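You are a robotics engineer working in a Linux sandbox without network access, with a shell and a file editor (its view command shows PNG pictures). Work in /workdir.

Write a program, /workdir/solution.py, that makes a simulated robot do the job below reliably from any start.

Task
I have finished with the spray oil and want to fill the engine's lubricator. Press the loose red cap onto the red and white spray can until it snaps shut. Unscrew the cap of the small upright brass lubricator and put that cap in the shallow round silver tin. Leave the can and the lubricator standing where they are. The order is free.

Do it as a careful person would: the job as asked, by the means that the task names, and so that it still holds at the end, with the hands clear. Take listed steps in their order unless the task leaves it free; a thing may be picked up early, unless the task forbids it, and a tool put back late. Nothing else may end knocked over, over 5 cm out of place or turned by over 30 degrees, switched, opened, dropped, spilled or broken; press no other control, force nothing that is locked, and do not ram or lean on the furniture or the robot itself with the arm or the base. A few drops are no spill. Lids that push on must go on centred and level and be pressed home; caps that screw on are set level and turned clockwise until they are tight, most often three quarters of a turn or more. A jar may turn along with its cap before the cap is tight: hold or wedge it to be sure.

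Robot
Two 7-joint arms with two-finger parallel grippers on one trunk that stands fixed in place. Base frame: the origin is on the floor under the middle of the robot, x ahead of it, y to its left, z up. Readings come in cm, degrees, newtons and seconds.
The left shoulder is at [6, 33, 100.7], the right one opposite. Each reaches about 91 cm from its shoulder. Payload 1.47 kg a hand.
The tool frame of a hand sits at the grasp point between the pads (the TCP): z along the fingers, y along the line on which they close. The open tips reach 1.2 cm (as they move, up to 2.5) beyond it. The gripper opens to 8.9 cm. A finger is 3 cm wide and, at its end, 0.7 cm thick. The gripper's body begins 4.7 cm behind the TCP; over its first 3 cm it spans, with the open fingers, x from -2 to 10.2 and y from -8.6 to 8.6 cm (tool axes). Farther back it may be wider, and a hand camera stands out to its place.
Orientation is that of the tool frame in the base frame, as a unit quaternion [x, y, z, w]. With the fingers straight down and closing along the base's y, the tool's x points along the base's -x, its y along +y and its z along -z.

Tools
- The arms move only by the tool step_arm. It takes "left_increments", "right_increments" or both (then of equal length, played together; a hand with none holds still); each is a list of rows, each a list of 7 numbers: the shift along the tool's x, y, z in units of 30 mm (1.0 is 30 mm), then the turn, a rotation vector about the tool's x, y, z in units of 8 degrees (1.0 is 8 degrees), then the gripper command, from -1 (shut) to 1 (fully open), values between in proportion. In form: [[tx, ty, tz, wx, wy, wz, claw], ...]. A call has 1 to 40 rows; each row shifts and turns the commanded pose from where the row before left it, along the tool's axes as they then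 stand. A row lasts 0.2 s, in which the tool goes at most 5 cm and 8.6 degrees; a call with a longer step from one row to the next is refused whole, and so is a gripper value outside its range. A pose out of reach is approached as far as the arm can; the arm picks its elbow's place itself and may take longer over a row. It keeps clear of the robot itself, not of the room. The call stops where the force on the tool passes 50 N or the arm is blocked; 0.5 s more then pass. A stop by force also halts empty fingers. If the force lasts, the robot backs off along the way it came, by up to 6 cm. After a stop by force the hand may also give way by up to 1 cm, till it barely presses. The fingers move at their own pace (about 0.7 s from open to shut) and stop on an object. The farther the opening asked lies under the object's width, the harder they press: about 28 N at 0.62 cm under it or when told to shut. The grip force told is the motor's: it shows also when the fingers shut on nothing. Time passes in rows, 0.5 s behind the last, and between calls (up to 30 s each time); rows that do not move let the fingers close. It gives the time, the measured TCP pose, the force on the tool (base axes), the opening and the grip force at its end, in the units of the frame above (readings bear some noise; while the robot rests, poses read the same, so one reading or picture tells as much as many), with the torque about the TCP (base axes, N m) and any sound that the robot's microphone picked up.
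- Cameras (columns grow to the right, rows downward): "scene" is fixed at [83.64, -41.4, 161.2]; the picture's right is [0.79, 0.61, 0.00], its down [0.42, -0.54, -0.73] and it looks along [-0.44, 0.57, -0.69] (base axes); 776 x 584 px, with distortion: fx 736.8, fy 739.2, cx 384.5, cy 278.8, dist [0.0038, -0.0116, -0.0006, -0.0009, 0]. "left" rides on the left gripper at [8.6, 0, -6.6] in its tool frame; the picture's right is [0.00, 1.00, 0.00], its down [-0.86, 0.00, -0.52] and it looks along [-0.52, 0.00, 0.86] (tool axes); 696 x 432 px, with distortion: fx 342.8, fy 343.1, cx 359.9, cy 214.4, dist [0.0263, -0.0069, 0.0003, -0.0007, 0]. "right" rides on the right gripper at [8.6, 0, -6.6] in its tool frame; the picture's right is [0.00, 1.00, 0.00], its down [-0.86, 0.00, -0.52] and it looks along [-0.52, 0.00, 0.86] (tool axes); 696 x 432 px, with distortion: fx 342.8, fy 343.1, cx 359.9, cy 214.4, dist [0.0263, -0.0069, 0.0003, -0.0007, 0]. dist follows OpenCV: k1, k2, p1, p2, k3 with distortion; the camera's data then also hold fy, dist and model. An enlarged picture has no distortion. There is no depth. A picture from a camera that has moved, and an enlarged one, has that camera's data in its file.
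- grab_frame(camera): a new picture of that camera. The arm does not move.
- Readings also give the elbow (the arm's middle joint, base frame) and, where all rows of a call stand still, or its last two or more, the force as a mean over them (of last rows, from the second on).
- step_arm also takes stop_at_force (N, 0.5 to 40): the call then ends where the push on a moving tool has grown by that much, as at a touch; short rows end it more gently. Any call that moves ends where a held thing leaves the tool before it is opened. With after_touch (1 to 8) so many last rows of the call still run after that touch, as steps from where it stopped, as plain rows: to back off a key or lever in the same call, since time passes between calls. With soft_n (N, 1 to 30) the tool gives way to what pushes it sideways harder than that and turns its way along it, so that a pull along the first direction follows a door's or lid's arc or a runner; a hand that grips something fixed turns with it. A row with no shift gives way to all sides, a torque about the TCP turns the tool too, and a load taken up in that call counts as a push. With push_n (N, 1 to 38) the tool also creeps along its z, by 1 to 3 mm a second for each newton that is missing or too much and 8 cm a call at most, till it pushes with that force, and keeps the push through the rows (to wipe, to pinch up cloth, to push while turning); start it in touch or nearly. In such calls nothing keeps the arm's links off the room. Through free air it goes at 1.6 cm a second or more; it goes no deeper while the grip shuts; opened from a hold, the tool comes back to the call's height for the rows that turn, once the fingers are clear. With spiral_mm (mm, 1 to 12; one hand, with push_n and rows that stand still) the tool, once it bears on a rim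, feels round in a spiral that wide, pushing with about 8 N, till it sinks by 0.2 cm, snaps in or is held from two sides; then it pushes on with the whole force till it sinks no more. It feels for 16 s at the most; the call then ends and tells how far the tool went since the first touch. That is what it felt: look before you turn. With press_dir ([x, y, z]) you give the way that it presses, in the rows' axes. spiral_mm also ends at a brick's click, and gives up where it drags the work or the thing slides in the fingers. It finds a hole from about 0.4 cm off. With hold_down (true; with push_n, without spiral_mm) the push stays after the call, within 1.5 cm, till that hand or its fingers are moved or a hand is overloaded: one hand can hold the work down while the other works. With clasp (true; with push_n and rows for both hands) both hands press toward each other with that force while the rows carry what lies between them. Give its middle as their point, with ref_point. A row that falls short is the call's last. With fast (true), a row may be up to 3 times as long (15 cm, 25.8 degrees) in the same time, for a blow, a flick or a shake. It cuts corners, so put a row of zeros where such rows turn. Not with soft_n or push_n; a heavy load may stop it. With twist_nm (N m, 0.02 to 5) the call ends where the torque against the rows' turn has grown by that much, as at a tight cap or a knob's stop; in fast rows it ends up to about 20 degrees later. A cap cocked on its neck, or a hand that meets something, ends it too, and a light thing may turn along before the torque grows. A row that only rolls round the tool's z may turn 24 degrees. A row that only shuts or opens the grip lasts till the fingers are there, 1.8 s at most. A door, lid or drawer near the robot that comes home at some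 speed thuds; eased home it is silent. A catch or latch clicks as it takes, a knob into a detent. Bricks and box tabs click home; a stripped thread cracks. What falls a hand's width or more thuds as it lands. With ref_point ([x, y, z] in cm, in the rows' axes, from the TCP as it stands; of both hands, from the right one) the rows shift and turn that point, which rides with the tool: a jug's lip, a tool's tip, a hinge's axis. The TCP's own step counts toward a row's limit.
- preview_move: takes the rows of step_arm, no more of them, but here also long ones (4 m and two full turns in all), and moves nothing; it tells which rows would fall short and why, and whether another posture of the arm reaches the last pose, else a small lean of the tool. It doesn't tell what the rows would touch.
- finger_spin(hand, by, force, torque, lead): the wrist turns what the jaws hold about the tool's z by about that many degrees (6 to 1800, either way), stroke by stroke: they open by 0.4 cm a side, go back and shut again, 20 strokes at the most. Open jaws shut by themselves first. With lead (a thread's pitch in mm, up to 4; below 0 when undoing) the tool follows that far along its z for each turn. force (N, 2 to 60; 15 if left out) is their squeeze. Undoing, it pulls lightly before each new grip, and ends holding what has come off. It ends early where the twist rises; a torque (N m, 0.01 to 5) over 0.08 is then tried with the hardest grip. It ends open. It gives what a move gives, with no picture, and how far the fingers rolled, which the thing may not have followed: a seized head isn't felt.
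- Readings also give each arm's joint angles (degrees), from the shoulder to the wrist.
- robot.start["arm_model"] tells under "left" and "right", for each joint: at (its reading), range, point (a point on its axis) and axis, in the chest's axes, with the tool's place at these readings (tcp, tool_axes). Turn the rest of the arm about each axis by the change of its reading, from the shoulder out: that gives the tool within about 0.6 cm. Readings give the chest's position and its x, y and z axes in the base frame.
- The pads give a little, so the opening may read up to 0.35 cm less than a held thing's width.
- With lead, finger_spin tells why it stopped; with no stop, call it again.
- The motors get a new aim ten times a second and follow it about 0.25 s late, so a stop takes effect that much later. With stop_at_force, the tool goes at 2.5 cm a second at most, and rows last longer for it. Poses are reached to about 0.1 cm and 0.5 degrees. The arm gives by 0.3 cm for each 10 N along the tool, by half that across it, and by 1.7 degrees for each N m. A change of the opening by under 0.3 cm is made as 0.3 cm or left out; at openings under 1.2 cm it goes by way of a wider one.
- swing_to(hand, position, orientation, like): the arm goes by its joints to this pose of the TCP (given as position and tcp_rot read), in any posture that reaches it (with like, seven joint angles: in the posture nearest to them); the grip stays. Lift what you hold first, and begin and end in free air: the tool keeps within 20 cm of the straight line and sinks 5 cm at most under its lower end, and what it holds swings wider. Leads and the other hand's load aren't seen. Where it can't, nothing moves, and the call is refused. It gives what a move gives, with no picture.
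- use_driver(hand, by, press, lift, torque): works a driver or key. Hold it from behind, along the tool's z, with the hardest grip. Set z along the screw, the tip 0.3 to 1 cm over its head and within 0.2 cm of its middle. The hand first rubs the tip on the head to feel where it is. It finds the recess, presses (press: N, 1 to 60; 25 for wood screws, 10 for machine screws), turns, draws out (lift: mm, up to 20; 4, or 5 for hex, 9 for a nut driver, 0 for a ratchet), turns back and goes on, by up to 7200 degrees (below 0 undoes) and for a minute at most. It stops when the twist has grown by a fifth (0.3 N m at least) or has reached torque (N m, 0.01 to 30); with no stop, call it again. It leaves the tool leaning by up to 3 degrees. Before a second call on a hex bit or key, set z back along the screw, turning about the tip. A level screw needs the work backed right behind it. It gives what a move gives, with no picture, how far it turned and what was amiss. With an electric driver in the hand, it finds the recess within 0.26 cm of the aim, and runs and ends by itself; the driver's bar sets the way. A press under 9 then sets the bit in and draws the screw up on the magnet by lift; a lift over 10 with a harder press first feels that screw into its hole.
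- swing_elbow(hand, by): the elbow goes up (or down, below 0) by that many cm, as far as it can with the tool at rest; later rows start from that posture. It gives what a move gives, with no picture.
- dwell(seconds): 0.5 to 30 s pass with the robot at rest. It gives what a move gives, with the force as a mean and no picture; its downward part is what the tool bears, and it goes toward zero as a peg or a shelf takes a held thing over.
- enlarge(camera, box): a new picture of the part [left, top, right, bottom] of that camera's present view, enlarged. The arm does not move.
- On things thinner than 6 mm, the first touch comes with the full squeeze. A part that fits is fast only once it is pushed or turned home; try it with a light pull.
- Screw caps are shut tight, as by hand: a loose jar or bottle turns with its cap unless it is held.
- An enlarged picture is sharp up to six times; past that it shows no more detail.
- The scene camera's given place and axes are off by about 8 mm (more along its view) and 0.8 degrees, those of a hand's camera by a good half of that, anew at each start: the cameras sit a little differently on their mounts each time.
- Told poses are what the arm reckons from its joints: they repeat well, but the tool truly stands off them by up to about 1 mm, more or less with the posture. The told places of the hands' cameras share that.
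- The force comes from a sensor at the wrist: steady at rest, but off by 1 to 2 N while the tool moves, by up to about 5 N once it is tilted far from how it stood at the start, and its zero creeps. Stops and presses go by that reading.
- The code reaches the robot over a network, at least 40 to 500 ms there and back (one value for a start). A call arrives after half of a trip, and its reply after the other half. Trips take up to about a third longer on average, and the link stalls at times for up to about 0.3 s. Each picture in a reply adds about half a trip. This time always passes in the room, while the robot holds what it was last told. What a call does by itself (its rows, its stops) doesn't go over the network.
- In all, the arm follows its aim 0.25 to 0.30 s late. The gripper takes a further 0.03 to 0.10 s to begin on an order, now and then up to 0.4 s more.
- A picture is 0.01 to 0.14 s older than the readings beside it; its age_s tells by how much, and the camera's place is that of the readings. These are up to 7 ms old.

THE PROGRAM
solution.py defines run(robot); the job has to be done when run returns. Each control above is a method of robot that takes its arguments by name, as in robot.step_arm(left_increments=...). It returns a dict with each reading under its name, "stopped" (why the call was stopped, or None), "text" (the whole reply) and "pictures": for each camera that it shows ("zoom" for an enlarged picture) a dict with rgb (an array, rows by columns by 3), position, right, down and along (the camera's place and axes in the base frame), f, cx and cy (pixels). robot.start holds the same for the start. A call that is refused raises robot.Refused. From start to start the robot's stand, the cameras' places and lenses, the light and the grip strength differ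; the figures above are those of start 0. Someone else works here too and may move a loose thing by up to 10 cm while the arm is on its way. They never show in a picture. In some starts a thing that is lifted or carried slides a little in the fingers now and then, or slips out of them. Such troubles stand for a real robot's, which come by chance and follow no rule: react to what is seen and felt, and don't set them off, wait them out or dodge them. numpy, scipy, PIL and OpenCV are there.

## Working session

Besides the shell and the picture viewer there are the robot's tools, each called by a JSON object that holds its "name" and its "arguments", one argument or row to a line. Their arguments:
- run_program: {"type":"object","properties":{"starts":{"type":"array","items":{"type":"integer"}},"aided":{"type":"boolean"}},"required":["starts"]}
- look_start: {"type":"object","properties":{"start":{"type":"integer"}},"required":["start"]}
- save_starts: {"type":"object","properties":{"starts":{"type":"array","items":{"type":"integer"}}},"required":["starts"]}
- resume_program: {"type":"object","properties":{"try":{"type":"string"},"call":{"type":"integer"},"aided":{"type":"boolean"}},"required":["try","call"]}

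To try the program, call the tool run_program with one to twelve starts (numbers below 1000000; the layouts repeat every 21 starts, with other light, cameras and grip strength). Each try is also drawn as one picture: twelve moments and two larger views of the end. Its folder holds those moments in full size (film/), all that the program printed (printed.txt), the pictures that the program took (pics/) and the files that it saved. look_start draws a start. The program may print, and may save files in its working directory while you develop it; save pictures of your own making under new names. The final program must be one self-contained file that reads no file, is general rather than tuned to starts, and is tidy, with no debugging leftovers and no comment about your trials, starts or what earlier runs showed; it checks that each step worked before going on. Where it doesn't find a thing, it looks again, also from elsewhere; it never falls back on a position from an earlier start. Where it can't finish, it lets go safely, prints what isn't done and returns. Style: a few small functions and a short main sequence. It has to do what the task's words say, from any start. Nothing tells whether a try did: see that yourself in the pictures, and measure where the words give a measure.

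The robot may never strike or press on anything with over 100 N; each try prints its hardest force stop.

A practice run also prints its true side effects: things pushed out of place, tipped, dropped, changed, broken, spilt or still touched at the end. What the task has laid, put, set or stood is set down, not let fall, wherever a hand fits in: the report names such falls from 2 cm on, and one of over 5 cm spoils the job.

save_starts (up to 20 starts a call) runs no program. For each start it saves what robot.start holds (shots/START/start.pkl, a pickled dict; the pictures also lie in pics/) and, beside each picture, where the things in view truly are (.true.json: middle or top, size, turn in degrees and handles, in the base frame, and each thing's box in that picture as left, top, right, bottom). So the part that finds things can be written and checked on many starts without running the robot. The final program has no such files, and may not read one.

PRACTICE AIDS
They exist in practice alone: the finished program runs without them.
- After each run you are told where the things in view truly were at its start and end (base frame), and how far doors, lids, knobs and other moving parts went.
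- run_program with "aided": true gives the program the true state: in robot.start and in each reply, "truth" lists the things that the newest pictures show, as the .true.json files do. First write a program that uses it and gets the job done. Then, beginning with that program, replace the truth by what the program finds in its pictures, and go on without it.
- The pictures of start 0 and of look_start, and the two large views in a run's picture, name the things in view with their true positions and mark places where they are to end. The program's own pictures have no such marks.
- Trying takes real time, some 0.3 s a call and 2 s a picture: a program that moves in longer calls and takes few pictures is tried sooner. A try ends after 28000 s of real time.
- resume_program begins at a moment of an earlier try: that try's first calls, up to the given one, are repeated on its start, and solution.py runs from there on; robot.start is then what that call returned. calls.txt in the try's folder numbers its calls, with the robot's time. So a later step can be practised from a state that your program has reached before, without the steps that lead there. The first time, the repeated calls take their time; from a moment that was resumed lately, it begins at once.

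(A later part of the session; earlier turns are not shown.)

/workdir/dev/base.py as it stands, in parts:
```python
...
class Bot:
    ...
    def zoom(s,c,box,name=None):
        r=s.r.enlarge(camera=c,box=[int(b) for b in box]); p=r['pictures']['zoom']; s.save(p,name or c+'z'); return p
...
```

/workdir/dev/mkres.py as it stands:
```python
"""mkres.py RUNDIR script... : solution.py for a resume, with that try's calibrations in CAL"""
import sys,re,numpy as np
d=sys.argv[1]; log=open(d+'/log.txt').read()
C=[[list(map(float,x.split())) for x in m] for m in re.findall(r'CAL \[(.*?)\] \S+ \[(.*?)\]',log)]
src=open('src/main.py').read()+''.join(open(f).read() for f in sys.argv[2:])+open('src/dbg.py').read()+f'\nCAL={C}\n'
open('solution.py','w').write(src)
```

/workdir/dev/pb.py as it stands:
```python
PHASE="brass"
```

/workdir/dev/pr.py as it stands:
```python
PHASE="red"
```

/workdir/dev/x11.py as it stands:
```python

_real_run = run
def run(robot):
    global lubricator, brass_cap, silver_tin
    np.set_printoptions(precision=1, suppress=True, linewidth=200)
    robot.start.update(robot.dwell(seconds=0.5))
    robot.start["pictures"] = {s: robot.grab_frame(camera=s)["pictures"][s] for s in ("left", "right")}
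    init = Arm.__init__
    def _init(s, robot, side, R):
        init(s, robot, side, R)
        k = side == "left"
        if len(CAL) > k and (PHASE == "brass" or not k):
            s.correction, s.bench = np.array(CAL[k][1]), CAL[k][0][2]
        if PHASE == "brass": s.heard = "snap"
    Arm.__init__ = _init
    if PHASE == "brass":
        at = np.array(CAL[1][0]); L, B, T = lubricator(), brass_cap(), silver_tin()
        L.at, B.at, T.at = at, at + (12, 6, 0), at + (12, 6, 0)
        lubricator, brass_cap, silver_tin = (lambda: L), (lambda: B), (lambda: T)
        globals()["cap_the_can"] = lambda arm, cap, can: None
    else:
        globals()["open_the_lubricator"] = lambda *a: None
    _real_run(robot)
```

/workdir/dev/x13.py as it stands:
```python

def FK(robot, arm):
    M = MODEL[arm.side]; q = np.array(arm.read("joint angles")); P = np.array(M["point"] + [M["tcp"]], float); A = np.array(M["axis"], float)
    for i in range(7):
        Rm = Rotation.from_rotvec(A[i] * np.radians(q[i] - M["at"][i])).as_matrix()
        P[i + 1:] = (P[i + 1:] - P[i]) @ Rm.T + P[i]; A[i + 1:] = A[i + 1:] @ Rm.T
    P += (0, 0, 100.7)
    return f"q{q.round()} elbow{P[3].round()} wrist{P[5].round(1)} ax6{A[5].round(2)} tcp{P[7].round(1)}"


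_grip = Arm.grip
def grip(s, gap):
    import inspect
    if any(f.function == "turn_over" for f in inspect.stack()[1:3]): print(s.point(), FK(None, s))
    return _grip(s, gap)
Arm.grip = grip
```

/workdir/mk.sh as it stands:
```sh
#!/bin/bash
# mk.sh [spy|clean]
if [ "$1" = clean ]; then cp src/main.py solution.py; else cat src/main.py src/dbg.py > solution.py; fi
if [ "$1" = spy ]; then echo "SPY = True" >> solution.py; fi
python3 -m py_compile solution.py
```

```bash
cd /workdir && cat dev/lg.sh; cat ends.sh; cut -c1-190 runs/059_start10/log.txt | head -130
```

```text
#!/bin/bash
# lg.sh RUNDIR FROM TO : compact log between two times
awk -v a=$2 -v b=$3 '{ if ($1+0>0) t=$1+0; if (t>=a && t<=b) print }' runs/$1/log.txt | grep -v "^[0-9]* \(search\|locate\|withdraw\|comes_loose\|is_open\)" | sed -e 's/Mz[^ ]* //; s/  */ /g; s/stopped in row//; s/(left hand)//; s/(right hand)//; s/thud//g; s/snap//' | cut -c1-${W:-110} | awk '{k=$2 $3; if ($1=="measure" && k==p && $0 ~ /False/) {n++; next} if ($2=="unscrew" && $2==q) {u++; if (u>5) next} else u=0; p=($0 ~ /False/)?k:""; q=$2; print}'
#!/bin/bash
# ends.sh RUN... : montage of each try's last enlarged picture
python3 - "$@" <<'PY'
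import sys,glob,cv2,numpy as np
T=[]
for r in sys.argv[1:]:
    for d in sorted(glob.glob(f'runs/{r}_start*')):
        z=sorted(glob.glob(d+'/pics/*zoom.png'))[-1]; im=cv2.imread(z); h,w=im.shape[:2]; im=im[:,w//2-h//2:w//2+h//2]
        im=cv2.resize(im,(130,130),interpolation=cv2.INTER_AREA); cv2.putText(im,d.split('start')[1],(2,12),0,.45,(255,0,0),1); T.append(im)
T+=[T[0]*0]*(-len(T)%12)
cv2.imwrite('m.png',np.vstack([np.hstack(T[i:i+12]) for i in range(0,len(T),12)]))
PY
372 grip l n1 [69.5 25.9 93.3] [505. 108.] F[0.1, 0.1, -0.3] Mz-0.02 g4.72 J134  snap 
374 withdraw l n6 [ 69.6  25.9 111.1] [505. 108.] F[0.0, 0.4, -0.5] Mz-0.04 g4.72 J[19, 22, -22, 71, 19, 74, 142]  snap 
377 withdraw l n9 [ 40.  34. 118.] [485.  90.] F[0.1, 0.3, -0.2] Mz-0.01 g4.72 J[24, -24, -18, 103, -7, 99, 131]  snap 
378 grip r n1 [57.  18.6 90.4] [61. 22.] F[0.0, -0.6, 1.3] Mz0.09 g4.12 J-144  snap 
380 withdraw r n6 [ 56.8  18.8 110.2] [61. 23.] F[0.0, -0.7, 1.3] Mz0.08 g4.12 J[46, 18, 1, 95, 87, 13, -93]  snap 
385 withdraw r n16 [ 40.  -34.  117.9] [61. 90.] F[-0.2, -0.2, -0.1] Mz0.0 g4.12 J[25, -25, -19, 104, -8, 99, -54]  snap 
387 grip l n1 [ 40.   34.1 117.9] [485.  90.] F[0.2, 0.2, -0.2] Mz-0.01 g6.72 J131  snap 
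388 withdraw l n1 [ 40.   34.  118.1] [485.  90.] F[0.2, 0.0, -0.3] Mz0.0 g6.72 J[24, -24, -18, 103, -7, 100, 131]  snap 
389 grip r n1 [ 40.  -34.  117.9] [61. 90.] F[-0.3, -0.2, -0.3] Mz0.01 g6.12 J-54  snap 
390 withdraw r n1 [ 39.9 -34.  118. ] [61. 90.] F[-0.4, -0.2, -0.1] Mz0.01 g6.12 J[25, -24, -19, 104, -8, 99, -54]  snap 
391 is_open l n5 [ 53.3  25.2 111.2] [490. 112.] F[0.1, 0.6, 0.2] Mz-0.04 g6.72 J132  snap 
393 search l n5 [ 40.   34.  117.9] [485.  90.] F[0.2, 0.1, -0.3] Mz-0.01 g6.68 J131  snap 
402 search l n40 [ 40.   33.9 117.9] [205.  90.] F[0.0, -0.1, -0.2] Mz-0.01 g6.68 J-112  snap 
404 search l n6 [ 48.1  18.1 120. ] [195. 100.] F[0.2, 0.3, -0.4] Mz-0.01 g6.72 J-116  snap 
   measure lubricator's cap [1.0] True [65.  23.9 88.1] 201 misfit 0.029
407 locate l n6 [ 40.   33.9 118. ] [205.  90.] F[0.3, 0.0, -0.2] Mz-0.01 g6.72 J-112  snap 
416 locate l n40 [ 40.   33.9 118. ] [479.  90.] F[0.2, 0.1, -0.3] Mz0.0 g6.72 J125  snap 
417 locate l n1 [ 40.   33.9 118. ] [485.  90.] F[0.3, 0.0, -0.3] Mz-0.01 g6.72 J132  snap 
420 locate l n8 [ 64.7  29.4 111. ] [505. 108.] F[0.4, 0.2, -0.3] Mz-0.04 g6.72 J139  snap 
   measure tin [0.94] True [69.9 25.7 88. ] 0 misfit 0.029
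421 locate l n2 [ 60.   27.4 111. ] [505. 108.] F[0.2, -0.1, -0.7] Mz-0.03 g6.72 J144  snap 
   measure lubricator's cap [1.0] True [65.1 24.  88.1] 11 misfit 0.033
424 locate l n1 [ 60.2  27.6 111. ] [505. 108.] F[0.2, 0.2, -0.1] Mz-0.03 g6.72 J144  snap 
   measure lubricator's cap [1.0] True [65.1 24.  88.1] 87 misfit 0.029
426 grip l n1 [ 60.2  27.6 111. ] [505. 108.] F[0.2, 0.2, -0.3] Mz-0.03 g3.4 J144  snap 
428 pick_up_brass_cap l n7 [ 39.   35.2 115.6] [485.  90.] F[0.0, -0.2, -0.6] Mz-0.01 g3.4 J131  snap | o F[-0.3, -0.2, -0.1] g6.12 z117.97
436 pick_up_brass_cap l n40 [ 38.7  33.2 115.6] [212.  90.] F[0.0, -0.1, -0.2] Mz0.0 g3.4 J-106  snap | o F[-0.7, -0.1, -0.1] g6.12 z117.97
437 pick_up_brass_cap l n1 [ 38.6  33.3 115.6] [205.  90.] F[0.1, 0.3, -0.1] Mz-0.01 g3.4 J-112  snap | o F[-0.6, 0.0, -0.1] g6.12 z117.97
439 pick_up_brass_cap l n8 [ 63.7  23.4 108.6] [205. 108.] F[0.6, 0.2, 0.3] Mz-0.02 g3.4 J-115  snap | o F[-0.3, 0.0, -0.2] g6.12 z117.98
441 pick_up_brass_cap l n4 [64.4 23.6 95.3] [205. 108.] F[-0.3, -0.1, -0.6] Mz-0.02 g3.4 J-106  snap | o F[-0.4, 0.0, -0.2] g6.12 z117.97
446 pick_up_brass_cap l n26 [64.3 23.5 88.7] [205. 108.] F[0.1, 0.1, -0.3] Mz-0.01 g3.4 J-102  snap | o F[-0.5, -0.1, -0.2] g6.12 z117.97
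448 pick_up_brass_cap l n5 [64.3 23.5 88. ] [205. 108.] F[0.2, -0.3, 0.2] Mz-0.01 g3.4 J-102 STOP stopped in row 5 (left hand): the force on the tool changed  snap | o F[-0.3, -0.2, -0.4] g6
449 pick_up_brass_cap l n1 [64.4 23.6 88.1] [205. 108.] F[0.2, 0.0, -0.3] Mz-0.02 g3.4 J-102  snap | o F[-0.4, -0.1, -0.3] g6.12 z117.97
450 grip l n1 [65.  23.9 90.9] [205. 108.] F[0.0, 0.1, -0.1] Mz-0.02 g2.0 J-102  snap 
451 pick_up_brass_cap l n2 [64.3 23.6 94.1] [205. 108.] F[0.1, 0.0, -0.5] Mz-0.02 g2.0 J-106  snap | o F[-0.3, 0.0, -0.4] g6.12 z117.97
453 set_down l n4 [57.6 34.9 96.9] [205. 108.] F[-0.1, 0.0, -0.5] Mz-0.02 g2.0 J-111  snap 
454 set_down l n1 [57.7 34.8 94.1] [205. 108.] F[-0.2, -0.2, -0.6] Mz-0.01 g2.0 J-110  snap 
457 set_down l n25 [57.7 34.9 90.9] [205. 108.] F[0.1, 0.1, 0.5] Mz-0.02 g2.0 J-108 STOP stopped in row 15 (left hand): the force on the tool changed snap 
458 grip l n1 [57.7 34.9 90.9] [205. 108.] F[0.0, 0.1, -0.2] Mz-0.02 g4.0 J-108  snap 
460 locate l n6 [ 57.6  34.9 111. ] [205. 108.] F[0.2, 0.2, -0.4] Mz-0.03 g4.0 J-120  snap 
462 locate l n6 [ 40.   33.9 118.2] [205.  90.] F[-0.2, 0.2, -0.3] Mz-0.01 g4.0 J-116  snap 
470 locate l n40 [ 40.   34.  118.1] [478.  90.] F[0.2, 0.2, -0.3] Mz-0.01 g4.0 J124  snap 
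471 locate l n1 [ 40.   34.  118.1] [485.  90.] F[0.3, 0.1, -0.3] Mz0.0 g4.0 J130  snap 
473 locate l n6 [ 52.7  38.6 111. ] [505. 108.] F[0.6, -0.5, -0.3] Mz-0.02 g4.0 J134  snap 
   measure lubricator's cap [1.0] True [57.8 35.  88.1] -5 misfit 0.031
475 grip l n1 [ 52.7  38.6 111. ] [505. 108.] F[0.1, 0.1, -0.1] Mz-0.02 g3.4 J134  snap 
482 turn_over l n34 [ 40.   34.  118.1] [285.  90.] F[0.4, -0.2, -0.2] Mz-0.01 g3.4 J[44, -28, -30, 103, -14, 101, -61]  snap 
484 turn_over l n6 [ 57.8  34.9 111. ] [285.  60.] F[0.1, -0.1, -0.6] Mz0.0 g3.4 J[43, 13, -67, 90, 41, 90, -101]  snap 
486 turn_over l n6 [57.4 36.5 96.5] [285.  23.] F[0.4, 0.3, -0.3] Mz-0.05 g3.4 J[16, 29, -53, 109, 79, 103, -136]  snap 
492 turn_over l n24 [57.4 36.3 90.5] [285.  23.] F[0.2, 0.5, -0.3] Mz-0.03 g3.4 J[12, 36, -49, 110, 81, 102, -142]  snap 
492 grip l n1 [57.4 36.3 90.5] [285.  23.] F[0.3, 0.4, -0.2] Mz-0.04 g2.0 J-142  snap 
493 turn_over l n1 [57.4 36.3 93.1] [285.  23.] F[0.3, 0.1, -0.5] Mz-0.03 g2.0 J[14, 33, -52, 109, 80, 103, -140]  snap 
497 turn_over l n13 [58.2 33.2 92.1] [285. 110.] F[-0.1, -0.1, -0.3] Mz-0.01 g2.0 J[67, 46, -78, 102, 26, 71, -91]  snap 
499 turn_over l n10 [58.2 33.2 90.9] [285. 110.] F[-0.1, -0.3, 0.1] Mz-0.01 g2.0 J[66, 47, -77, 102, 28, 71, -92] STOP stopped in row 7 (left hand): the force on the tool changed  snap 
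500 grip l n1 [58.2 33.2 90.9] [285. 110.] F[0.1, -0.1, -0.2] Mz0.0 g3.36 J-92  snap 
501 turn_over l n2 [58.2 33.2 97. ] [285. 110.] F[0.1, 0.0, -0.4] Mz0.0 g3.36 J[68, 43, -81, 97, 23, 77, -91]  snap 
504 turn_over l n13 [57.5 36.4 97. ] [285.  23.] F[0.3, 0.5, -0.2] Mz-0.04 g3.36 J[16, 29, -54, 108, 79, 103, -136]  snap 
509 turn_over l n24 [57.5 36.4 90.9] [285.  23.] F[0.3, 0.4, -0.2] Mz-0.04 g3.36 J[14, 36, -51, 110, 82, 103, -142]  snap 
511 grip l n1 [57.5 36.4 90.9] [286.  23.] F[0.2, 0.2, -0.2] Mz-0.02 g0.0 J-142  snap 
512 grip l n1 [57.5 36.4 90.9] [285.  23.] F[0.2, 0.3, -0.2] Mz-0.03 g2.0 J-142  snap 
514 withdraw l n6 [ 57.4  36.2 111.1] [285.  23.] F[0.2, 0.5, -0.3] Mz-0.04 g2.0 J[22, 17, -60, 101, 74, 105, -119]  snap 
516 withdraw l n10 [ 40.   34.2 118. ] [286.  90.] F[-0.1, 0.0, -0.2] Mz0.0 g2.0 J[29, -25, -22, 103, -9, 100, -66]  snap 
517 grip r n1 [ 40. -34. 118.] [61. 90.] F[-0.3, 0.0, -0.3] Mz0.02 g8.12 J-54  snap 
518 withdraw r n1 [ 40. -34. 118.] [61. 90.] F[-0.3, 0.1, -0.3] Mz0.02 g8.12 J[25, -24, -19, 103, -8, 100, -54]  snap 
519 is_open l n1 [ 40.  34. 118.] [285.  90.] F[0.0, 0.0, -0.2] Mz-0.01 g2.0 J-66  snap 
525 is_open l n29 [ 40.  34. 118.] [485.  90.] F[0.1, -0.2, -0.2] Mz-0.01 g2.0 J121  snap 
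527 is_open l n5 [ 53.3  25.1 111.2] [490. 112.] F[0.2, 0.0, 0.2] Mz-0.03 g2.0 J126  snap 
529 search l n5 [ 40.   34.  117.9] [485.  90.] F[0.6, -0.4, -0.6] Mz-0.01 g2.0 J122  snap 
538 search l n40 [ 39.9  34.  118. ] [212.  90.] F[0.2, -0.2, -0.2] Mz-0.01 g2.0 J-134  snap 
538 search l n1 [ 39.9  34.  118. ] [205.  90.] F[0.0, -0.2, -0.1] Mz-0.01 g2.0 J-139  snap 
540 search l n6 [ 48.1  17.9 120. ] [195. 100.] F[0.4, -0.4, -0.4] Mz-0.01 g2.0 J-139  snap 
   measure lubricator's cap [1.0] True [58.7 32.9 88.1] 19 misfit 0.039
543 locate l n6 [ 39.9  34.1 118.1] [205.  90.] F[0.3, -0.3, 0.0] Mz-0.01 g2.0 J-139  snap 
552 locate l n40 [ 39.9  34.  118. ] [478.  90.] F[-0.3, -0.4, -0.8] Mz-0.01 g2.0 J115  snap 
552 locate l n1 [ 39.9  34.  118. ] [485.  90.] F[0.1, -0.1, -0.3] Mz0.01 g2.0 J122  snap 
555 locate l n8 [ 65.1  29.1 111. ] [504. 108.] F[0.4, 0.1, -0.2] Mz-0.03 g2.0 J143  snap 
   measure tin [0.94] True [69.7 25.9 88. ] 0 misfit 0.039
557 locate l n4 [ 53.6  36.5 111. ] [505. 108.] F[0.3, 0.1, 0.1] Mz-0.03 g2.0 J131  snap 
   measure lubricator's cap [1.0] True [58.6 32.8 88.1] 290 misfit 0.034
559 locate l n1 [ 53.7  36.4 111. ] [505. 108.] F[0.3, -0.1, -0.2] Mz-0.02 g2.0 J132  snap 
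   measure lubricator's cap [1.0] True [58.6 32.8 88.1] -1 misfit 0.033
561 grip l n1 [ 53.7  36.4 111. ] [505. 108.] F[0.4, -0.1, -0.2] Mz-0.02 g3.4 J132  snap 
562 pick_up_brass_cap l n2 [ 57.4  33.7 108.6] [505. 108.] F[0.2, 0.4, 0.2] Mz-0.03 g3.4 J137  snap | o F[-0.3, -0.1, -0.2] g8.12 z117.98
563 pick_up_brass_cap l n4 [58.  33.2 95.4] [505. 108.] F[0.6, 0.1, 0.1] Mz-0.03 g3.4 J132  snap | o F[-0.2, -0.1, -0.1] g8.12 z117.98
569 pick_up_brass_cap l n27 [57.8 33.4 88.8] [505. 108.] F[0.4, -0.2, -0.3] Mz-0.01 g3.4 J129  snap | o F[0.0, 0.2, -0.1] g8.12 z117.98
571 pick_up_brass_cap l n6 [57.9 33.3 88.1] [505. 108.] F[0.2, -0.2, 0.3] Mz-0.02 g3.4 J129 STOP stopped in row 5 (left hand): the force on the tool changed  snap | o F[0.0, 0.1, 0.0] g8.12 
572 pick_up_brass_cap l n1 [57.9 33.3 88.1] [505. 108.] F[0.3, -0.1, -0.4] Mz-0.02 g3.4 J129  snap | o F[0.0, 0.1, -0.1] g8.12 z117.98
573 grip l n1 [58.5 32.9 91. ] [505. 108.] F[0.3, 0.0, -0.2] Mz-0.02 g2.0 J129  snap 
574 pick_up_brass_cap l n2 [57.9 33.3 94.1] [505. 108.] F[0.3, -0.3, -0.3] Mz-0.01 g2.0 J132  snap | o F[0.0, 0.1, -0.1] g8.12 z117.98
576 lay_in_tin l n4 [69.1 26.4 90.6] [505. 108.] F[0.3, -0.2, -0.4] Mz-0.02 g2.0 J143  snap | o F[-0.3, -0.1, -0.4] g8.12 z117.98
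579 lay_in_tin l n12 [69.1 26.3 88.3] [505. 108.] F[0.2, 0.0, 0.4] Mz-0.02 g2.0 J143 STOP stopped in row 12 (left hand): the force on the tool changed snap | o F[-0.2, 0.0, -0.3] g8.12 z117.
580 grip l n1 [69.7 25.9 91.1] [505. 108.] F[0.3, 0.0, -0.2] Mz-0.02 g2.56 J143  snap 
581 grip r n1 [ 40. -34. 118.] [61. 90.] F[-0.2, -0.1, -0.2] Mz0.01 g8.88 J-55  snap 
582 withdraw r n1 [ 40. -34. 118.] [61. 90.] F[-0.3, -0.1, -0.2] Mz0.01 g8.88 J[25, -24, -19, 103, -7, 100, -55]  snap 
585 locate l n6 [ 69.6  25.9 111. ] [505. 108.] F[0.3, -0.1, -0.2] Mz-0.02 g2.6 J147  snap 
586 locate l n2 [ 64.9  29.3 111.1] [505. 108.] F[0.2, -0.1, 0.2] Mz-0.02 g2.6 J143  snap 
   measure tin [0.97] True [70.  25.7 88. ] 0 misfit 0.033
587 locate l n1 [ 64.8  29.4 111.1] [505. 108.] F[0.4, 0.0, -0.2] Mz-0.02 g2.6 J142  snap 
   measure lubricator's cap [1.0] True [70.  25.7 88.1] 164 misfit 0.075
589 grip l n1 [ 64.8  29.4 111.1] [505. 108.] F[0.5, 0.0, -0.3] Mz-0.03 g4.6 J143  snap 
591 withdraw l n8 [ 39.9  34.1 117.9] [485.  90.] F[0.4, 0.0, -0.6] Mz0.0 g4.6 J[-5, -23, 2, 104, 1, 98, 122]  snap 
592 grip r n1 [ 40. -34. 118.] [61. 90.] F[-0.2, 0.2, 0.0] Mz0.01 g8.88 J-55  snap 
593 withdraw r n1 [ 40. -34. 118.] [61. 90.] F[-0.4, 0.1, 0.1] Mz0.01 g8.88 J[25, -24, -18, 104, -8, 99, -54]  snap 
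```

```bash
cd /workdir && python3 - <<'E'
import cv2,numpy as np,glob
T=[]
for n in (337,361,392,402,405,426):
    im=cv2.imread(f'runs/059_start10/pics/{n}_zoom.png');h,w=im.shape[:2]; im=im[h//4:3*h//4,w//2-h//4:w//2+h//4]
    im=cv2.resize(im,(210,210));cv2.putText(im,str(n),(2,12),0,.5,(255,0,0),1);T.append(im)
cv2.imwrite('m.png',np.hstack(T))
E
```

```text
(no output)
```

View /workdir/m.png

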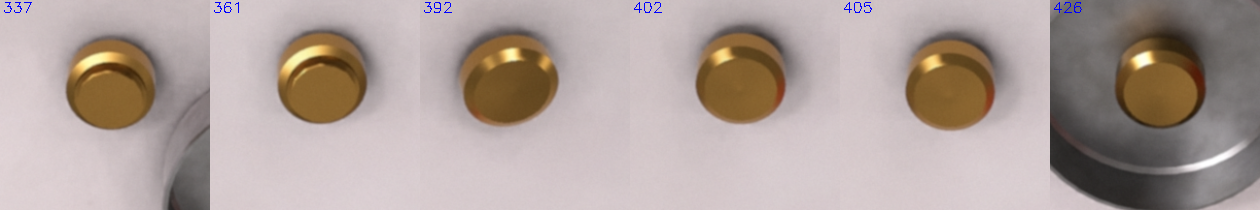

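```bash
cd /workdir && python3 dev/mkres.py runs/039_start5 dev/model.py dev/x13.py dev/x11.py dev/pr.py && tail -2 solution.py
```

```text
CAL=[[[63.97, -17.02, 87.99], [0.03, 0.27, 1.15, -0.18, -0.07, -0.1]], [[62.57, 15.1, 88.01], [0.34, 0.09, 0.86, -0.35, -0.21, -0.18]]]
```

{"name": "resume_program", "arguments": {
  "try": "039_start5",
  "call": 43
}}

```text
start 5: the program ran to its end; ended at 232 s after 98 calls; force stops 0; side effects: none; picture: runs/060_start5/film.png
truly, at the start (base frame, cm): penetrating oil can middle [62.5, -5.0, 96.1], turned -90.0 degrees; brass lubricator middle [62.5, 14.4, 89.7], turned -90.0 degrees; lubricator cap middle [62.5, 15.0, 91.8], turned -90.0 degrees
truly, at the end (base frame, cm): penetrating oil can middle [62.5, -5.0, 96.1], turned -90.0 degrees; brass lubricator middle [62.5, 14.4, 89.7], turned -90.0 degrees; lid middle [62.5, -5.0, 103.3], turned 110.0 degrees; lubricator cap middle [62.5, 15.0, 91.8], turned -90.0 degrees
truly, parts that move: pump strap liner turns from 0 (shut) to 360 (open) degrees: 0 at the start, 0 to 0 on the way, 0 at the end
[ 59.1 -27.6 111. ] q[  0.   1.  -1.  97.  18.  72. 120.] elbow[ 12. -33. 130.] wrist[ 46.8 -33.7 132.9] ax6[0.1 0.9 0.3] tcp[ 59.1 -27.5 111.1]
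[ 62.4 -23.4  90.3] q[  -6.   26.   -6.  111.   78.   73. -134.] elbow[ 24. -35. 125.] wrist[ 51.9 -41.9 104.9] ax6[0.8 0.1 0.7] tcp[ 62.4 -23.4  90.3]
[ 62.5 -22.8  91.9] q[ 32.  32. -20.  82.  -7.  77. -59.] elbow[ 24. -24. 123.] wrist[ 57.5 -16.4 116.5] ax6[-0.3  0.9 -0.3] tcp[ 62.5 -22.8  92. ]
[ 62.3 -23.3  91.4] q[  -2.   25.  -10.  111.   79.   74. -133.] elbow[ 23. -35. 125.] wrist[ 51.6 -41.7 105.9] ax6[0.7 0.1 0.7] tcp[ 62.3 -23.3  91.4]
[ 62.5 -22.9  92.1] q[ 27.  25. -19.  93.   4.  66. -67.] elbow[ 22. -27. 125.] wrist[ 55.5 -22.  116.9] ax6[-0.1  1.  -0.1] tcp[ 62.5 -22.9  92.1]
```

```bash
cd /workdir && python3 dev/mkres.py runs/052_start0 dev/model.py dev/x11.py dev/pb.py && tail -2 solution.py
```

```text
CAL=[[[58.92, -16.9, 88.09], [0.1, 0.36, -0.74, 0.12, -0.02, -0.07]], [[57.68, 14.94, 88.02], [0.49, -0.45, 0.23, 0.36, 0.29, 0.4]]]
```

{"name": "resume_program", "arguments": {
  "try": "052_start0",
  "call": 265
}}

```text
start 0: the program ran to its end; ended at 461 s after 64 calls; force stops 0; side effects: none; picture: runs/061_start0/film.png
truly, at the start (base frame, cm): penetrating oil can middle [57.5, -5.0, 96.1], turned -90.0 degrees; brass lubricator middle [57.5, 14.4, 89.7], turned -90.0 degrees; lid middle [59.0, -17.0, 90.3], turned -90.0 degrees; lubricator cap middle [57.5, 15.0, 91.8], turned -90.0 degrees
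truly, at the end (base frame, cm): penetrating oil can middle [57.5, -5.0, 96.1], turned -90.0 degrees; brass lubricator middle [58.3, 14.5, 89.7], turned -102.0 degrees; lid middle [57.5, -5.0, 103.3], turned -91.0 degrees; 5 BA spanner middle [70.0, -38.0, 88.1], turned -20.0 degrees; 7 BA spanner middle [70.5, -41.5, 88.1], turned -8.0 degrees; lubricator cap middle [69.5, 20.8, 88.6], turned 0.0 degrees; brass pump eccentric middle [71.0, -23.6, 89.0], turned 60.0 degrees; pump strap cap middle [71.0, -23.5, 88.4], turned -124.0 degrees; nut tin middle [69.8, 20.7, 88.8], turned -90.0 degrees; second big end nut middle [73.9, 33.3, 88.9], turned -76.0 degrees
```

```bash
cd /workdir && python3 dev/mkres.py runs/052_start10 dev/model.py dev/x11.py dev/pb.py && tail -2 solution.py
```

```text
CAL=[[[59.02, -11.98, 87.99], [-0.17, 0.42, -0.15, 0.11, -0.01, -0.03]], [[57.64, 19.9, 88.05], [0.26, -0.49, -0.03, 0.08, 0.31, 0.2]]]
```

{"name": "resume_program", "arguments": {
  "try": "057_start10",
  "call": 309
}}

```text
start 10: the program ran to its end; ended at 756 s after 159 calls; force stops 0; side effects: none; picture: runs/062_start10/film.png
truly, at the start (base frame, cm): penetrating oil can middle [57.5, 0.0, 96.1], turned -90.0 degrees; brass lubricator middle [57.5, 19.4, 89.7], turned -90.0 degrees; lid middle [59.0, -12.0, 90.3], turned -90.0 degrees; lubricator cap middle [57.5, 20.0, 91.8], turned -90.0 degrees
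truly, at the end (base frame, cm): penetrating oil can middle [57.5, 0.0, 96.1], turned -90.0 degrees; brass lubricator middle [57.8, 19.5, 89.7], turned -96.0 degrees; lid middle [57.5, 0.0, 103.3], turned -91.0 degrees; 5 BA spanner middle [70.0, -33.0, 88.1], turned -20.0 degrees; lubricator cap middle [69.9, 25.9, 88.6], turned -66.0 degrees; nut tin middle [69.9, 25.8, 88.8], turned -90.0 degrees; 7 BA spanner middle [70.5, -36.5, 88.1], turned -8.0 degrees; oil brush middle [60.5, -58.5, 88.5], turned -78.0 degrees; second big end nut middle [73.9, 38.3, 88.9], turned -76.0 degrees
Trouble: a thing has slipped out of the fingers
```

```bash
cd /workdir && grep -v " search \| locate \| withdraw \| is_open " runs/062_start10/log.txt | cut -c1-150 | sed -e 's/Mz[^ ]* //; s/  */ /g' | head -90; python3 - <<'E'
import cv2,numpy as np,glob
T=[]
for f in sorted(glob.glob('/workdir/runs/062_start10/pics/*zoom.png')):
    im=cv2.imread(f);h,w=im.shape[:2]; im=im[:,w//2-h//2:w//2+h//2]
    im=cv2.resize(im,(150,150),interpolation=cv2.INTER_AREA);cv2.putText(im,f.split('/')[-1][:3],(2,12),0,.5,(255,0,0),1);T.append(im)
T+=[T[0]*0]*(-len(T)%8)
cv2.imwrite('/workdir/m.png',np.vstack([np.hstack(T[i:i+8]) for i in range(0,len(T),8)]))
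E
```

```text
 measure lubricator's cap [1.0] True [57.8 34.6 88.1] 20 misfit 0.032
 measure tin [0.96] True [69.8 25.9 88. ] 0 misfit 0.032
 measure lubricator's cap [1.0] True [57.8 34.7 88.1] 123 misfit 0.029
 measure lubricator's cap [1.0] True [57.8 34.8 88.1] 15 misfit 0.031
512 pick_up_brass_cap l n1 [ 52.2 38.7 108.2] [505. 108.] F[0.1, -0.1, -0.2] g3.4 J132 snap | o F[-0.2, -0.3, 0.0] g8.88 z118.0
514 pick_up_brass_cap l n2 [ 56.5 35.7 108.5] [505. 108.] F[0.3, 0.1, -0.2] g3.4 J135 snap | o F[-0.3, 0.1, 0.0] g8.88 z118.0
516 pick_up_brass_cap l n4 [57.2 35.2 95.5] [505. 108.] F[0.4, 0.4, 0.0] g3.4 J130 snap | o F[-0.2, 0.0, -0.1] g8.88 z118.0
522 pick_up_brass_cap l n27 [57.1 35.3 88.6] [505. 108.] F[0.2, -0.1, -0.1] g3.4 J125 snap | o F[-0.3, -0.1, 0.0] g8.88 z118.0
523 pick_up_brass_cap l n5 [57.1 35.2 88.1] [505. 108.] F[0.0, -0.1, 0.4] g3.4 J125 STOP stopped in row 5 (left hand): the force on the tool c
525 pick_up_brass_cap l n1 [57.2 35.1 88.2] [505. 108.] F[0.1, -0.1, -0.1] g3.4 J125 snap | o F[-0.3, -0.1, -0.1] g8.88 z118.0
526 pick_up_brass_cap l n1 [57.1 35.2 88.2] [505. 108.] F[0.1, 0.0, -0.2] g2.0 J125 snap | o F[-0.2, -0.2, -0.1] g8.88 z118.0
527 pick_up_brass_cap l n2 [57.2 35.2 94. ] [505. 108.] F[0.2, 0.0, -0.4] g2.0 J129 snap | o F[-0.1, -0.1, -0.2] g8.88 z118.0
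528 set_down l n1 [57.6 34.9 96.9] [505. 108.] F[0.1, -0.1, -0.3] g2.0 J129 snap 
529 set_down l n1 [57.6 34.9 94.1] [505. 108.] F[0.1, -0.1, -0.2] g2.0 J127 snap 
532 set_down l n25 [57.7 34.9 91. ] [505. 108.] F[0.2, 0.0, 0.3] g2.0 J124 STOP stopped in row 15 (left hand): the force on the tool changed s
534 set_down l n1 [57.7 34.9 91. ] [505. 108.] F[0.2, 0.1, 0.0] g4.0 J124 snap 
 measure lubricator's cap [1.0] True [57.8 34.8 88.1] 76 misfit 0.031
539 turn_over l n1 [ 52.7 38.4 111. ] [505. 108.] F[0.1, -0.1, -0.1] g3.4 J[0, -12, -12, 110, 11, 69, 131] snap 
547 turn_over l n34 [ 40. 34. 118.] [285. 90.] F[0.1, 0.0, 0.0] g3.4 J[24, -24, -18, 104, -7, 99, -68] snap 
549 turn_over l n6 [ 57.7 34.7 111.2] [285. 60.] F[0.3, 0.1, -0.3] g3.4 J[20, 6, -38, 92, 34, 86, -96] snap 
551 turn_over l n6 [57.4 36.3 96.5] [285. 23.] F[0.2, 0.2, -0.3] g3.4 J[3, 24, -37, 110, 74, 96, -135] snap 
557 turn_over l n24 [57.4 36.3 90.5] [285. 23.] F[0.3, 0.2, -0.2] g3.4 J[1, 30, -35, 110, 75, 94, -141] snap 
559 turn_over l n1 [57.4 36.3 90.5] [285. 23.] F[0.3, 0.0, -0.2] g2.0 J[1, 30, -35, 110, 75, 94, -141] snap 
560 turn_over l n1 [57.4 36.4 92.9] [285. 23.] F[0.3, 0.2, -0.4] g2.0 J[2, 27, -35, 110, 74, 94, -138] snap 
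563 turn_over l n13 [58.3 33. 92.2] [285. 110.] F[0.2, -0.2, -0.4] g2.0 J[48, 25, -48, 102, -1, 67, -72] snap 
565 turn_over l n11 [58.3 33. 90.9] [285. 110.] F[-0.1, -0.3, 0.2] g2.0 J[48, 26, -47, 103, -1, 65, -72] STOP stopped in row 8 (left hand): th
566 turn_over l n1 [58.3 33. 90.9] [285. 110.] F[0.2, -0.3, -0.3] g3.4 J[48, 26, -47, 103, -1, 65, -72] snap 
567 turn_over l n2 [58.3 33. 97. ] [285. 110.] F[0.0, -0.4, -0.4] g3.4 J[48, 22, -48, 97, -3, 74, -72] snap 
571 turn_over l n13 [57.4 36.3 97. ] [285. 23.] F[0.4, 0.1, -0.3] g3.4 J[6, 24, -40, 109, 74, 98, -134] snap 
576 turn_over l n25 [57.5 36.3 91. ] [285. 23.] F[0.6, 0.1, -0.3] g3.4 J[4, 31, -38, 110, 77, 96, -141] snap 
577 turn_over l n1 [57.5 36.3 91. ] [285. 23.] F[0.6, 0.2, -0.2] g2.0 J[4, 31, -38, 110, 77, 96, -141] snap 
578 turn_over l n1 [57.4 36.3 93.5] [285. 23.] F[0.4, 0.1, -0.6] g2.0 J[6, 28, -40, 110, 76, 97, -138] snap 
582 turn_over l n11 [58.1 33.6 92.6] [285. 95.] F[0.4, -0.1, -0.4] g2.0 J[48, 20, -52, 108, 12, 62, -84] snap 
583 turn_over l n10 [58.2 33.5 91.5] [285. 95.] F[0.4, -0.3, -0.2] g0.0 J[47, 21, -51, 108, 13, 61, -84] STOP stopped in row 5 (left hand): th
 measure lubricator's cap [1.0] True [58.7 31.8 88.1] 190 misfit 0.030
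 measure tin [0.95] True [69.8 25.9 88. ] 0 misfit 0.030
 measure lubricator's cap [1.0] True [58.7 32.7 88.1] 207 misfit 0.031
 measure lubricator's cap [1.0] True [58.7 32.7 88.1] 63 misfit 0.030
635 pick_up_brass_cap l n1 [ 53.1 36.6 108.2] [505. 108.] F[0.5, -0.3, -0.2] g3.4 J134 snap | o F[-0.3, 0.2, -0.1] g8.88 z118.01
637 pick_up_brass_cap l n2 [ 57.5 33.6 108.6] [505. 108.] F[0.4, -0.1, -0.1] g3.4 J137 snap | o F[-0.2, -0.4, -0.1] g8.88 z118.0
639 pick_up_brass_cap l n4 [58.2 33.2 95.4] [505. 108.] F[0.5, -0.1, -0.2] g3.4 J132 snap | o F[-0.3, -0.1, -0.1] g8.88 z118.0
645 pick_up_brass_cap l n27 [58. 33.2 88.8] [505. 108.] F[0.4, 0.0, -0.1] g3.4 J128 snap | o F[-0.4, -0.1, -0.1] g8.88 z118.0
646 pick_up_brass_cap l n6 [58.1 33.2 88. ] [505. 108.] F[0.4, -0.1, 0.0] g3.4 J128 STOP stopped in row 5 (left hand): the force on the tool c
648 pick_up_brass_cap l n1 [58.1 33.1 88.2] [505. 108.] F[0.3, -0.2, 0.3] g3.4 J128 snap | o F[-0.5, -0.2, -0.1] g8.88 z118.0
649 pick_up_brass_cap l n1 [58.1 33.2 88.1] [505. 108.] F[0.5, -0.1, -0.2] g2.0 J128 snap | o F[-0.5, -0.2, -0.1] g8.88 z118.0
650 pick_up_brass_cap l n2 [58.1 33.1 94.1] [505. 108.] F[0.3, -0.2, -0.7] g2.0 J132 snap | o F[-0.2, -0.2, 0.0] g8.88 z118.0
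651 set_down l n1 [57.6 34.9 97. ] [505. 108.] F[0.4, -0.1, -0.3] g2.0 J129 snap 
652 set_down l n1 [57.7 34.9 94. ] [505. 108.] F[0.4, -0.2, -0.4] g2.0 J127 snap 
656 set_down l n24 [57.7 34.9 91. ] [505. 108.] F[0.4, 0.0, 0.4] g2.0 J125 STOP stopped in row 14 (left hand): the force on the tool changed s
657 set_down l n1 [57.7 34.9 91. ] [505. 108.] F[0.3, 0.0, -0.2] g4.0 J125 snap 
 measure lubricator's cap [1.0] True [57.8 34.8 88.1] 99 misfit 0.030
662 turn_over l n1 [ 52.7 38.4 111. ] [505. 108.] F[0.3, -0.1, -0.2] g3.4 J[0, -12, -12, 110, 11, 69, 131] snap 
669 turn_over l n34 [ 39.9 34. 118. ] [285. 90.] F[0.4, 0.0, -0.2] g3.4 J[24, -24, -18, 104, -7, 99, -69] snap 
671 turn_over l n6 [ 57.8 34.9 111. ] [285. 60.] F[0.2, 0.0, -0.7] g3.4 J[19, 7, -37, 92, 34, 86, -96] snap 
673 turn_over l n6 [57.4 36.3 96.6] [285. 23.] F[0.0, 0.4, -0.2] g3.4 J[3, 24, -37, 109, 73, 96, -135] snap 
678 turn_over l n25 [57.4 36.2 90.7] [285. 23.] F[0.4, 0.2, -0.3] g3.4 J[1, 30, -35, 110, 76, 94, -141] snap 
680 turn_over l n1 [57.4 36.2 90.7] [285. 23.] F[0.6, -0.2, 0.6] g2.0 J[2, 30, -35, 110, 76, 94, -141] snap 
680 turn_over l n1 [57.4 36.3 93.1] [285. 23.] F[0.8, 0.2, -0.6] g2.0 J[2, 27, -35, 110, 74, 95, -138] snap 
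685 turn_over l n13 [58.2 33. 92.1] [285. 110.] F[0.5, -0.3, -0.5] g2.0 J[48, 24, -48, 103, -1, 66, -72] snap 
687 turn_over l n10 [58.3 33. 91. ] [285. 110.] F[0.2, -0.3, 0.1] g2.0 J[48, 26, -47, 103, -1, 65, -72] STOP stopped in row 7 (left hand): the
688 turn_over l n1 [58.3 33. 90.9] [285. 110.] F[0.3, -0.2, -0.3] g3.4 J[48, 26, -47, 103, -1, 65, -72] snap 
689 turn_over l n2 [58.3 33.1 97. ] [285. 110.] F[0.3, -0.3, -0.5] g3.4 J[48, 22, -48, 98, -4, 73, -72] snap 
692 turn_over l n13 [57.5 36.3 97. ] [285. 23.] F[0.3, 0.0, -0.4] g3.4 J[6, 24, -40, 109, 74, 97, -134] snap 
698 turn_over l n25 [57.4 36.3 91. ] [285. 23.] F[0.6, -0.1, -0.3] g3.4 J[4, 31, -38, 110, 76, 96, -141] snap 
699 turn_over l n1 [57.4 36.3 91. ] [285. 23.] F[0.4, -0.1, -0.2] g1.96 J[4, 30, -38, 110, 76, 96, -141] snap 
700 turn_over l n1 [57.4 36.4 93.5] [285. 23.] F[0.6, 0.0, -0.5] g1.96 J[4, 28, -38, 110, 75, 96, -138] snap 
703 turn_over l n11 [58.2 33.4 92.6] [285. 95.] F[0.3, -0.5, -0.5] g1.96 J[48, 20, -52, 107, 12, 62, -83] snap 
705 turn_over l n11 [58.1 33.5 90.7] [285. 95.] F[-0.1, -0.2, 0.4] g1.96 J[47, 21, -51, 109, 13, 59, -84] STOP stopped in row 11 (left hand): 
706 turn_over l n1 [58.1 33.5 90.7] [285. 95.] F[0.4, -0.4, -0.4] g3.36 J[47, 21, -51, 109, 13, 59, -84] snap 
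708 turn_over l n2 [58.2 33.6 96.7] [285. 95.] F[0.6, -0.2, -0.7] g3.36 J[48, 17, -52, 103, 9, 68, -82] snap 
 measure lubricator's cap [1.0] True [57.9 34.6 88.1] 5 misfit 0.033
723 pick_up_brass_cap l n1 [ 52.1 38.8 108.2] [505. 108.] F[0.6, -0.1, -0.3] g3.36 J132 snap | o F[0.0, -0.2, 0.0] g8.88 z118.0
724 pick_up_brass_cap l n2 [ 56.7 35.4 108.5] [505. 108.] F[0.3, 0.1, -0.1] g3.36 J136 snap | o F[-0.5, -0.3, -0.2] g8.88 z118.0
725 pick_up_brass_cap l n4 [57.2 35. 95.4] [505. 108.] F[0.5, -0.3, -0.2] g3.36 J130 snap | o F[-0.1, -0.3, 0.0] g8.88 z118.0
731 pick_up_brass_cap l n27 [57.3 34.9 88.8] [505. 108.] F[0.6, -0.3, -0.3] g3.36 J126 snap | o F[-0.5, -0.3, 0.1] g8.88 z118.0
733 pick_up_brass_cap l n6 [57.3 35. 88.1] [505. 108.] F[0.6, -0.5, 0.1] g3.36 J124 STOP stopped in row 6 (left hand): the force on the tool 
734 pick_up_brass_cap l n1 [57.2 35. 88.2] [505. 108.] F[0.7, -0.2, -0.3] g3.36 J124 snap | o F[-0.4, -0.3, -0.1] g8.88 z118.0
735 pick_up_brass_cap l n1 [57.2 35. 88.2] [505. 108.] F[0.6, -0.3, -0.4] g2.0 J124 snap | o F[-0.3, -0.3, 0.1] g8.88 z118.0
736 pick_up_brass_cap l n2 [57.2 35.1 94.1] [505. 108.] F[0.4, -0.1, -0.8] g2.0 J129 snap | o F[-0.3, -0.4, -0.1] g8.88 z118.0
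737 lay_in_tin l n5 [69.3 26.2 90.7] [505. 108.] F[0.6, -0.1, -0.2] g2.0 J138 snap | o F[-0.2, -0.6, 0.0] g8.88 z118.0
738 lay_in_tin l n1 [69. 26.5 90.4] [505. 108.] F[0.6, -0.3, -0.6] g2.0 J138 snap | o F[-0.1, -0.5, -0.1] g8.88 z118.0
741 lay_in_tin l n11 [69.2 26.3 88.3] [505. 108.] F[0.3, -0.3, 0.2] g2.0 J138 STOP stopped in row 11 (left hand): the force on the tool change
742 lay_in_tin l n1 [69.2 26.4 88.3] [505. 108.] F[0.5, -0.2, -0.3] g2.6 J138 snap | o F[-0.2, -0.4, 0.0] g8.88 z118.0
 measure tin [1.0] True [70.2 25.6 88. ] 0 misfit 0.033
 measure lubricator's cap [1.0] True [70.1 25.7 88.1] 85 misfit 0.083
```

View /workdir/m.png

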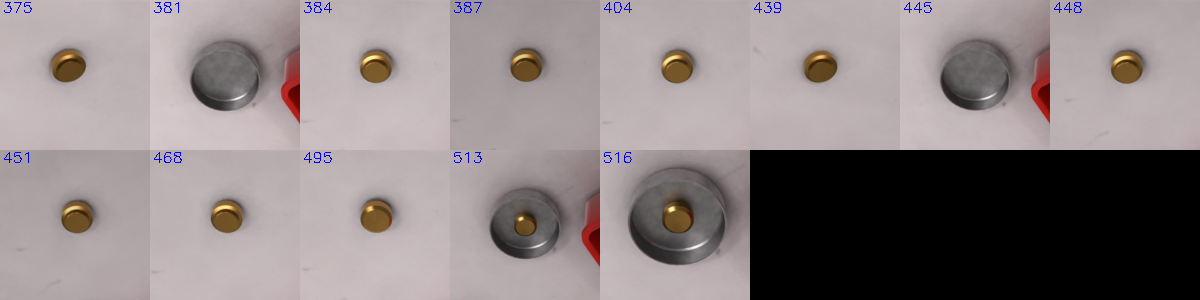

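```bash
cd /workdir && cp src/main.py src/main_v5.py && ./mk.sh && awk 'length>100' src/main.py | wc -l; python3 -m pyflakes src/main.py 2>&1 | head
```

```text
0
python3.13: No module named pyflakes
```

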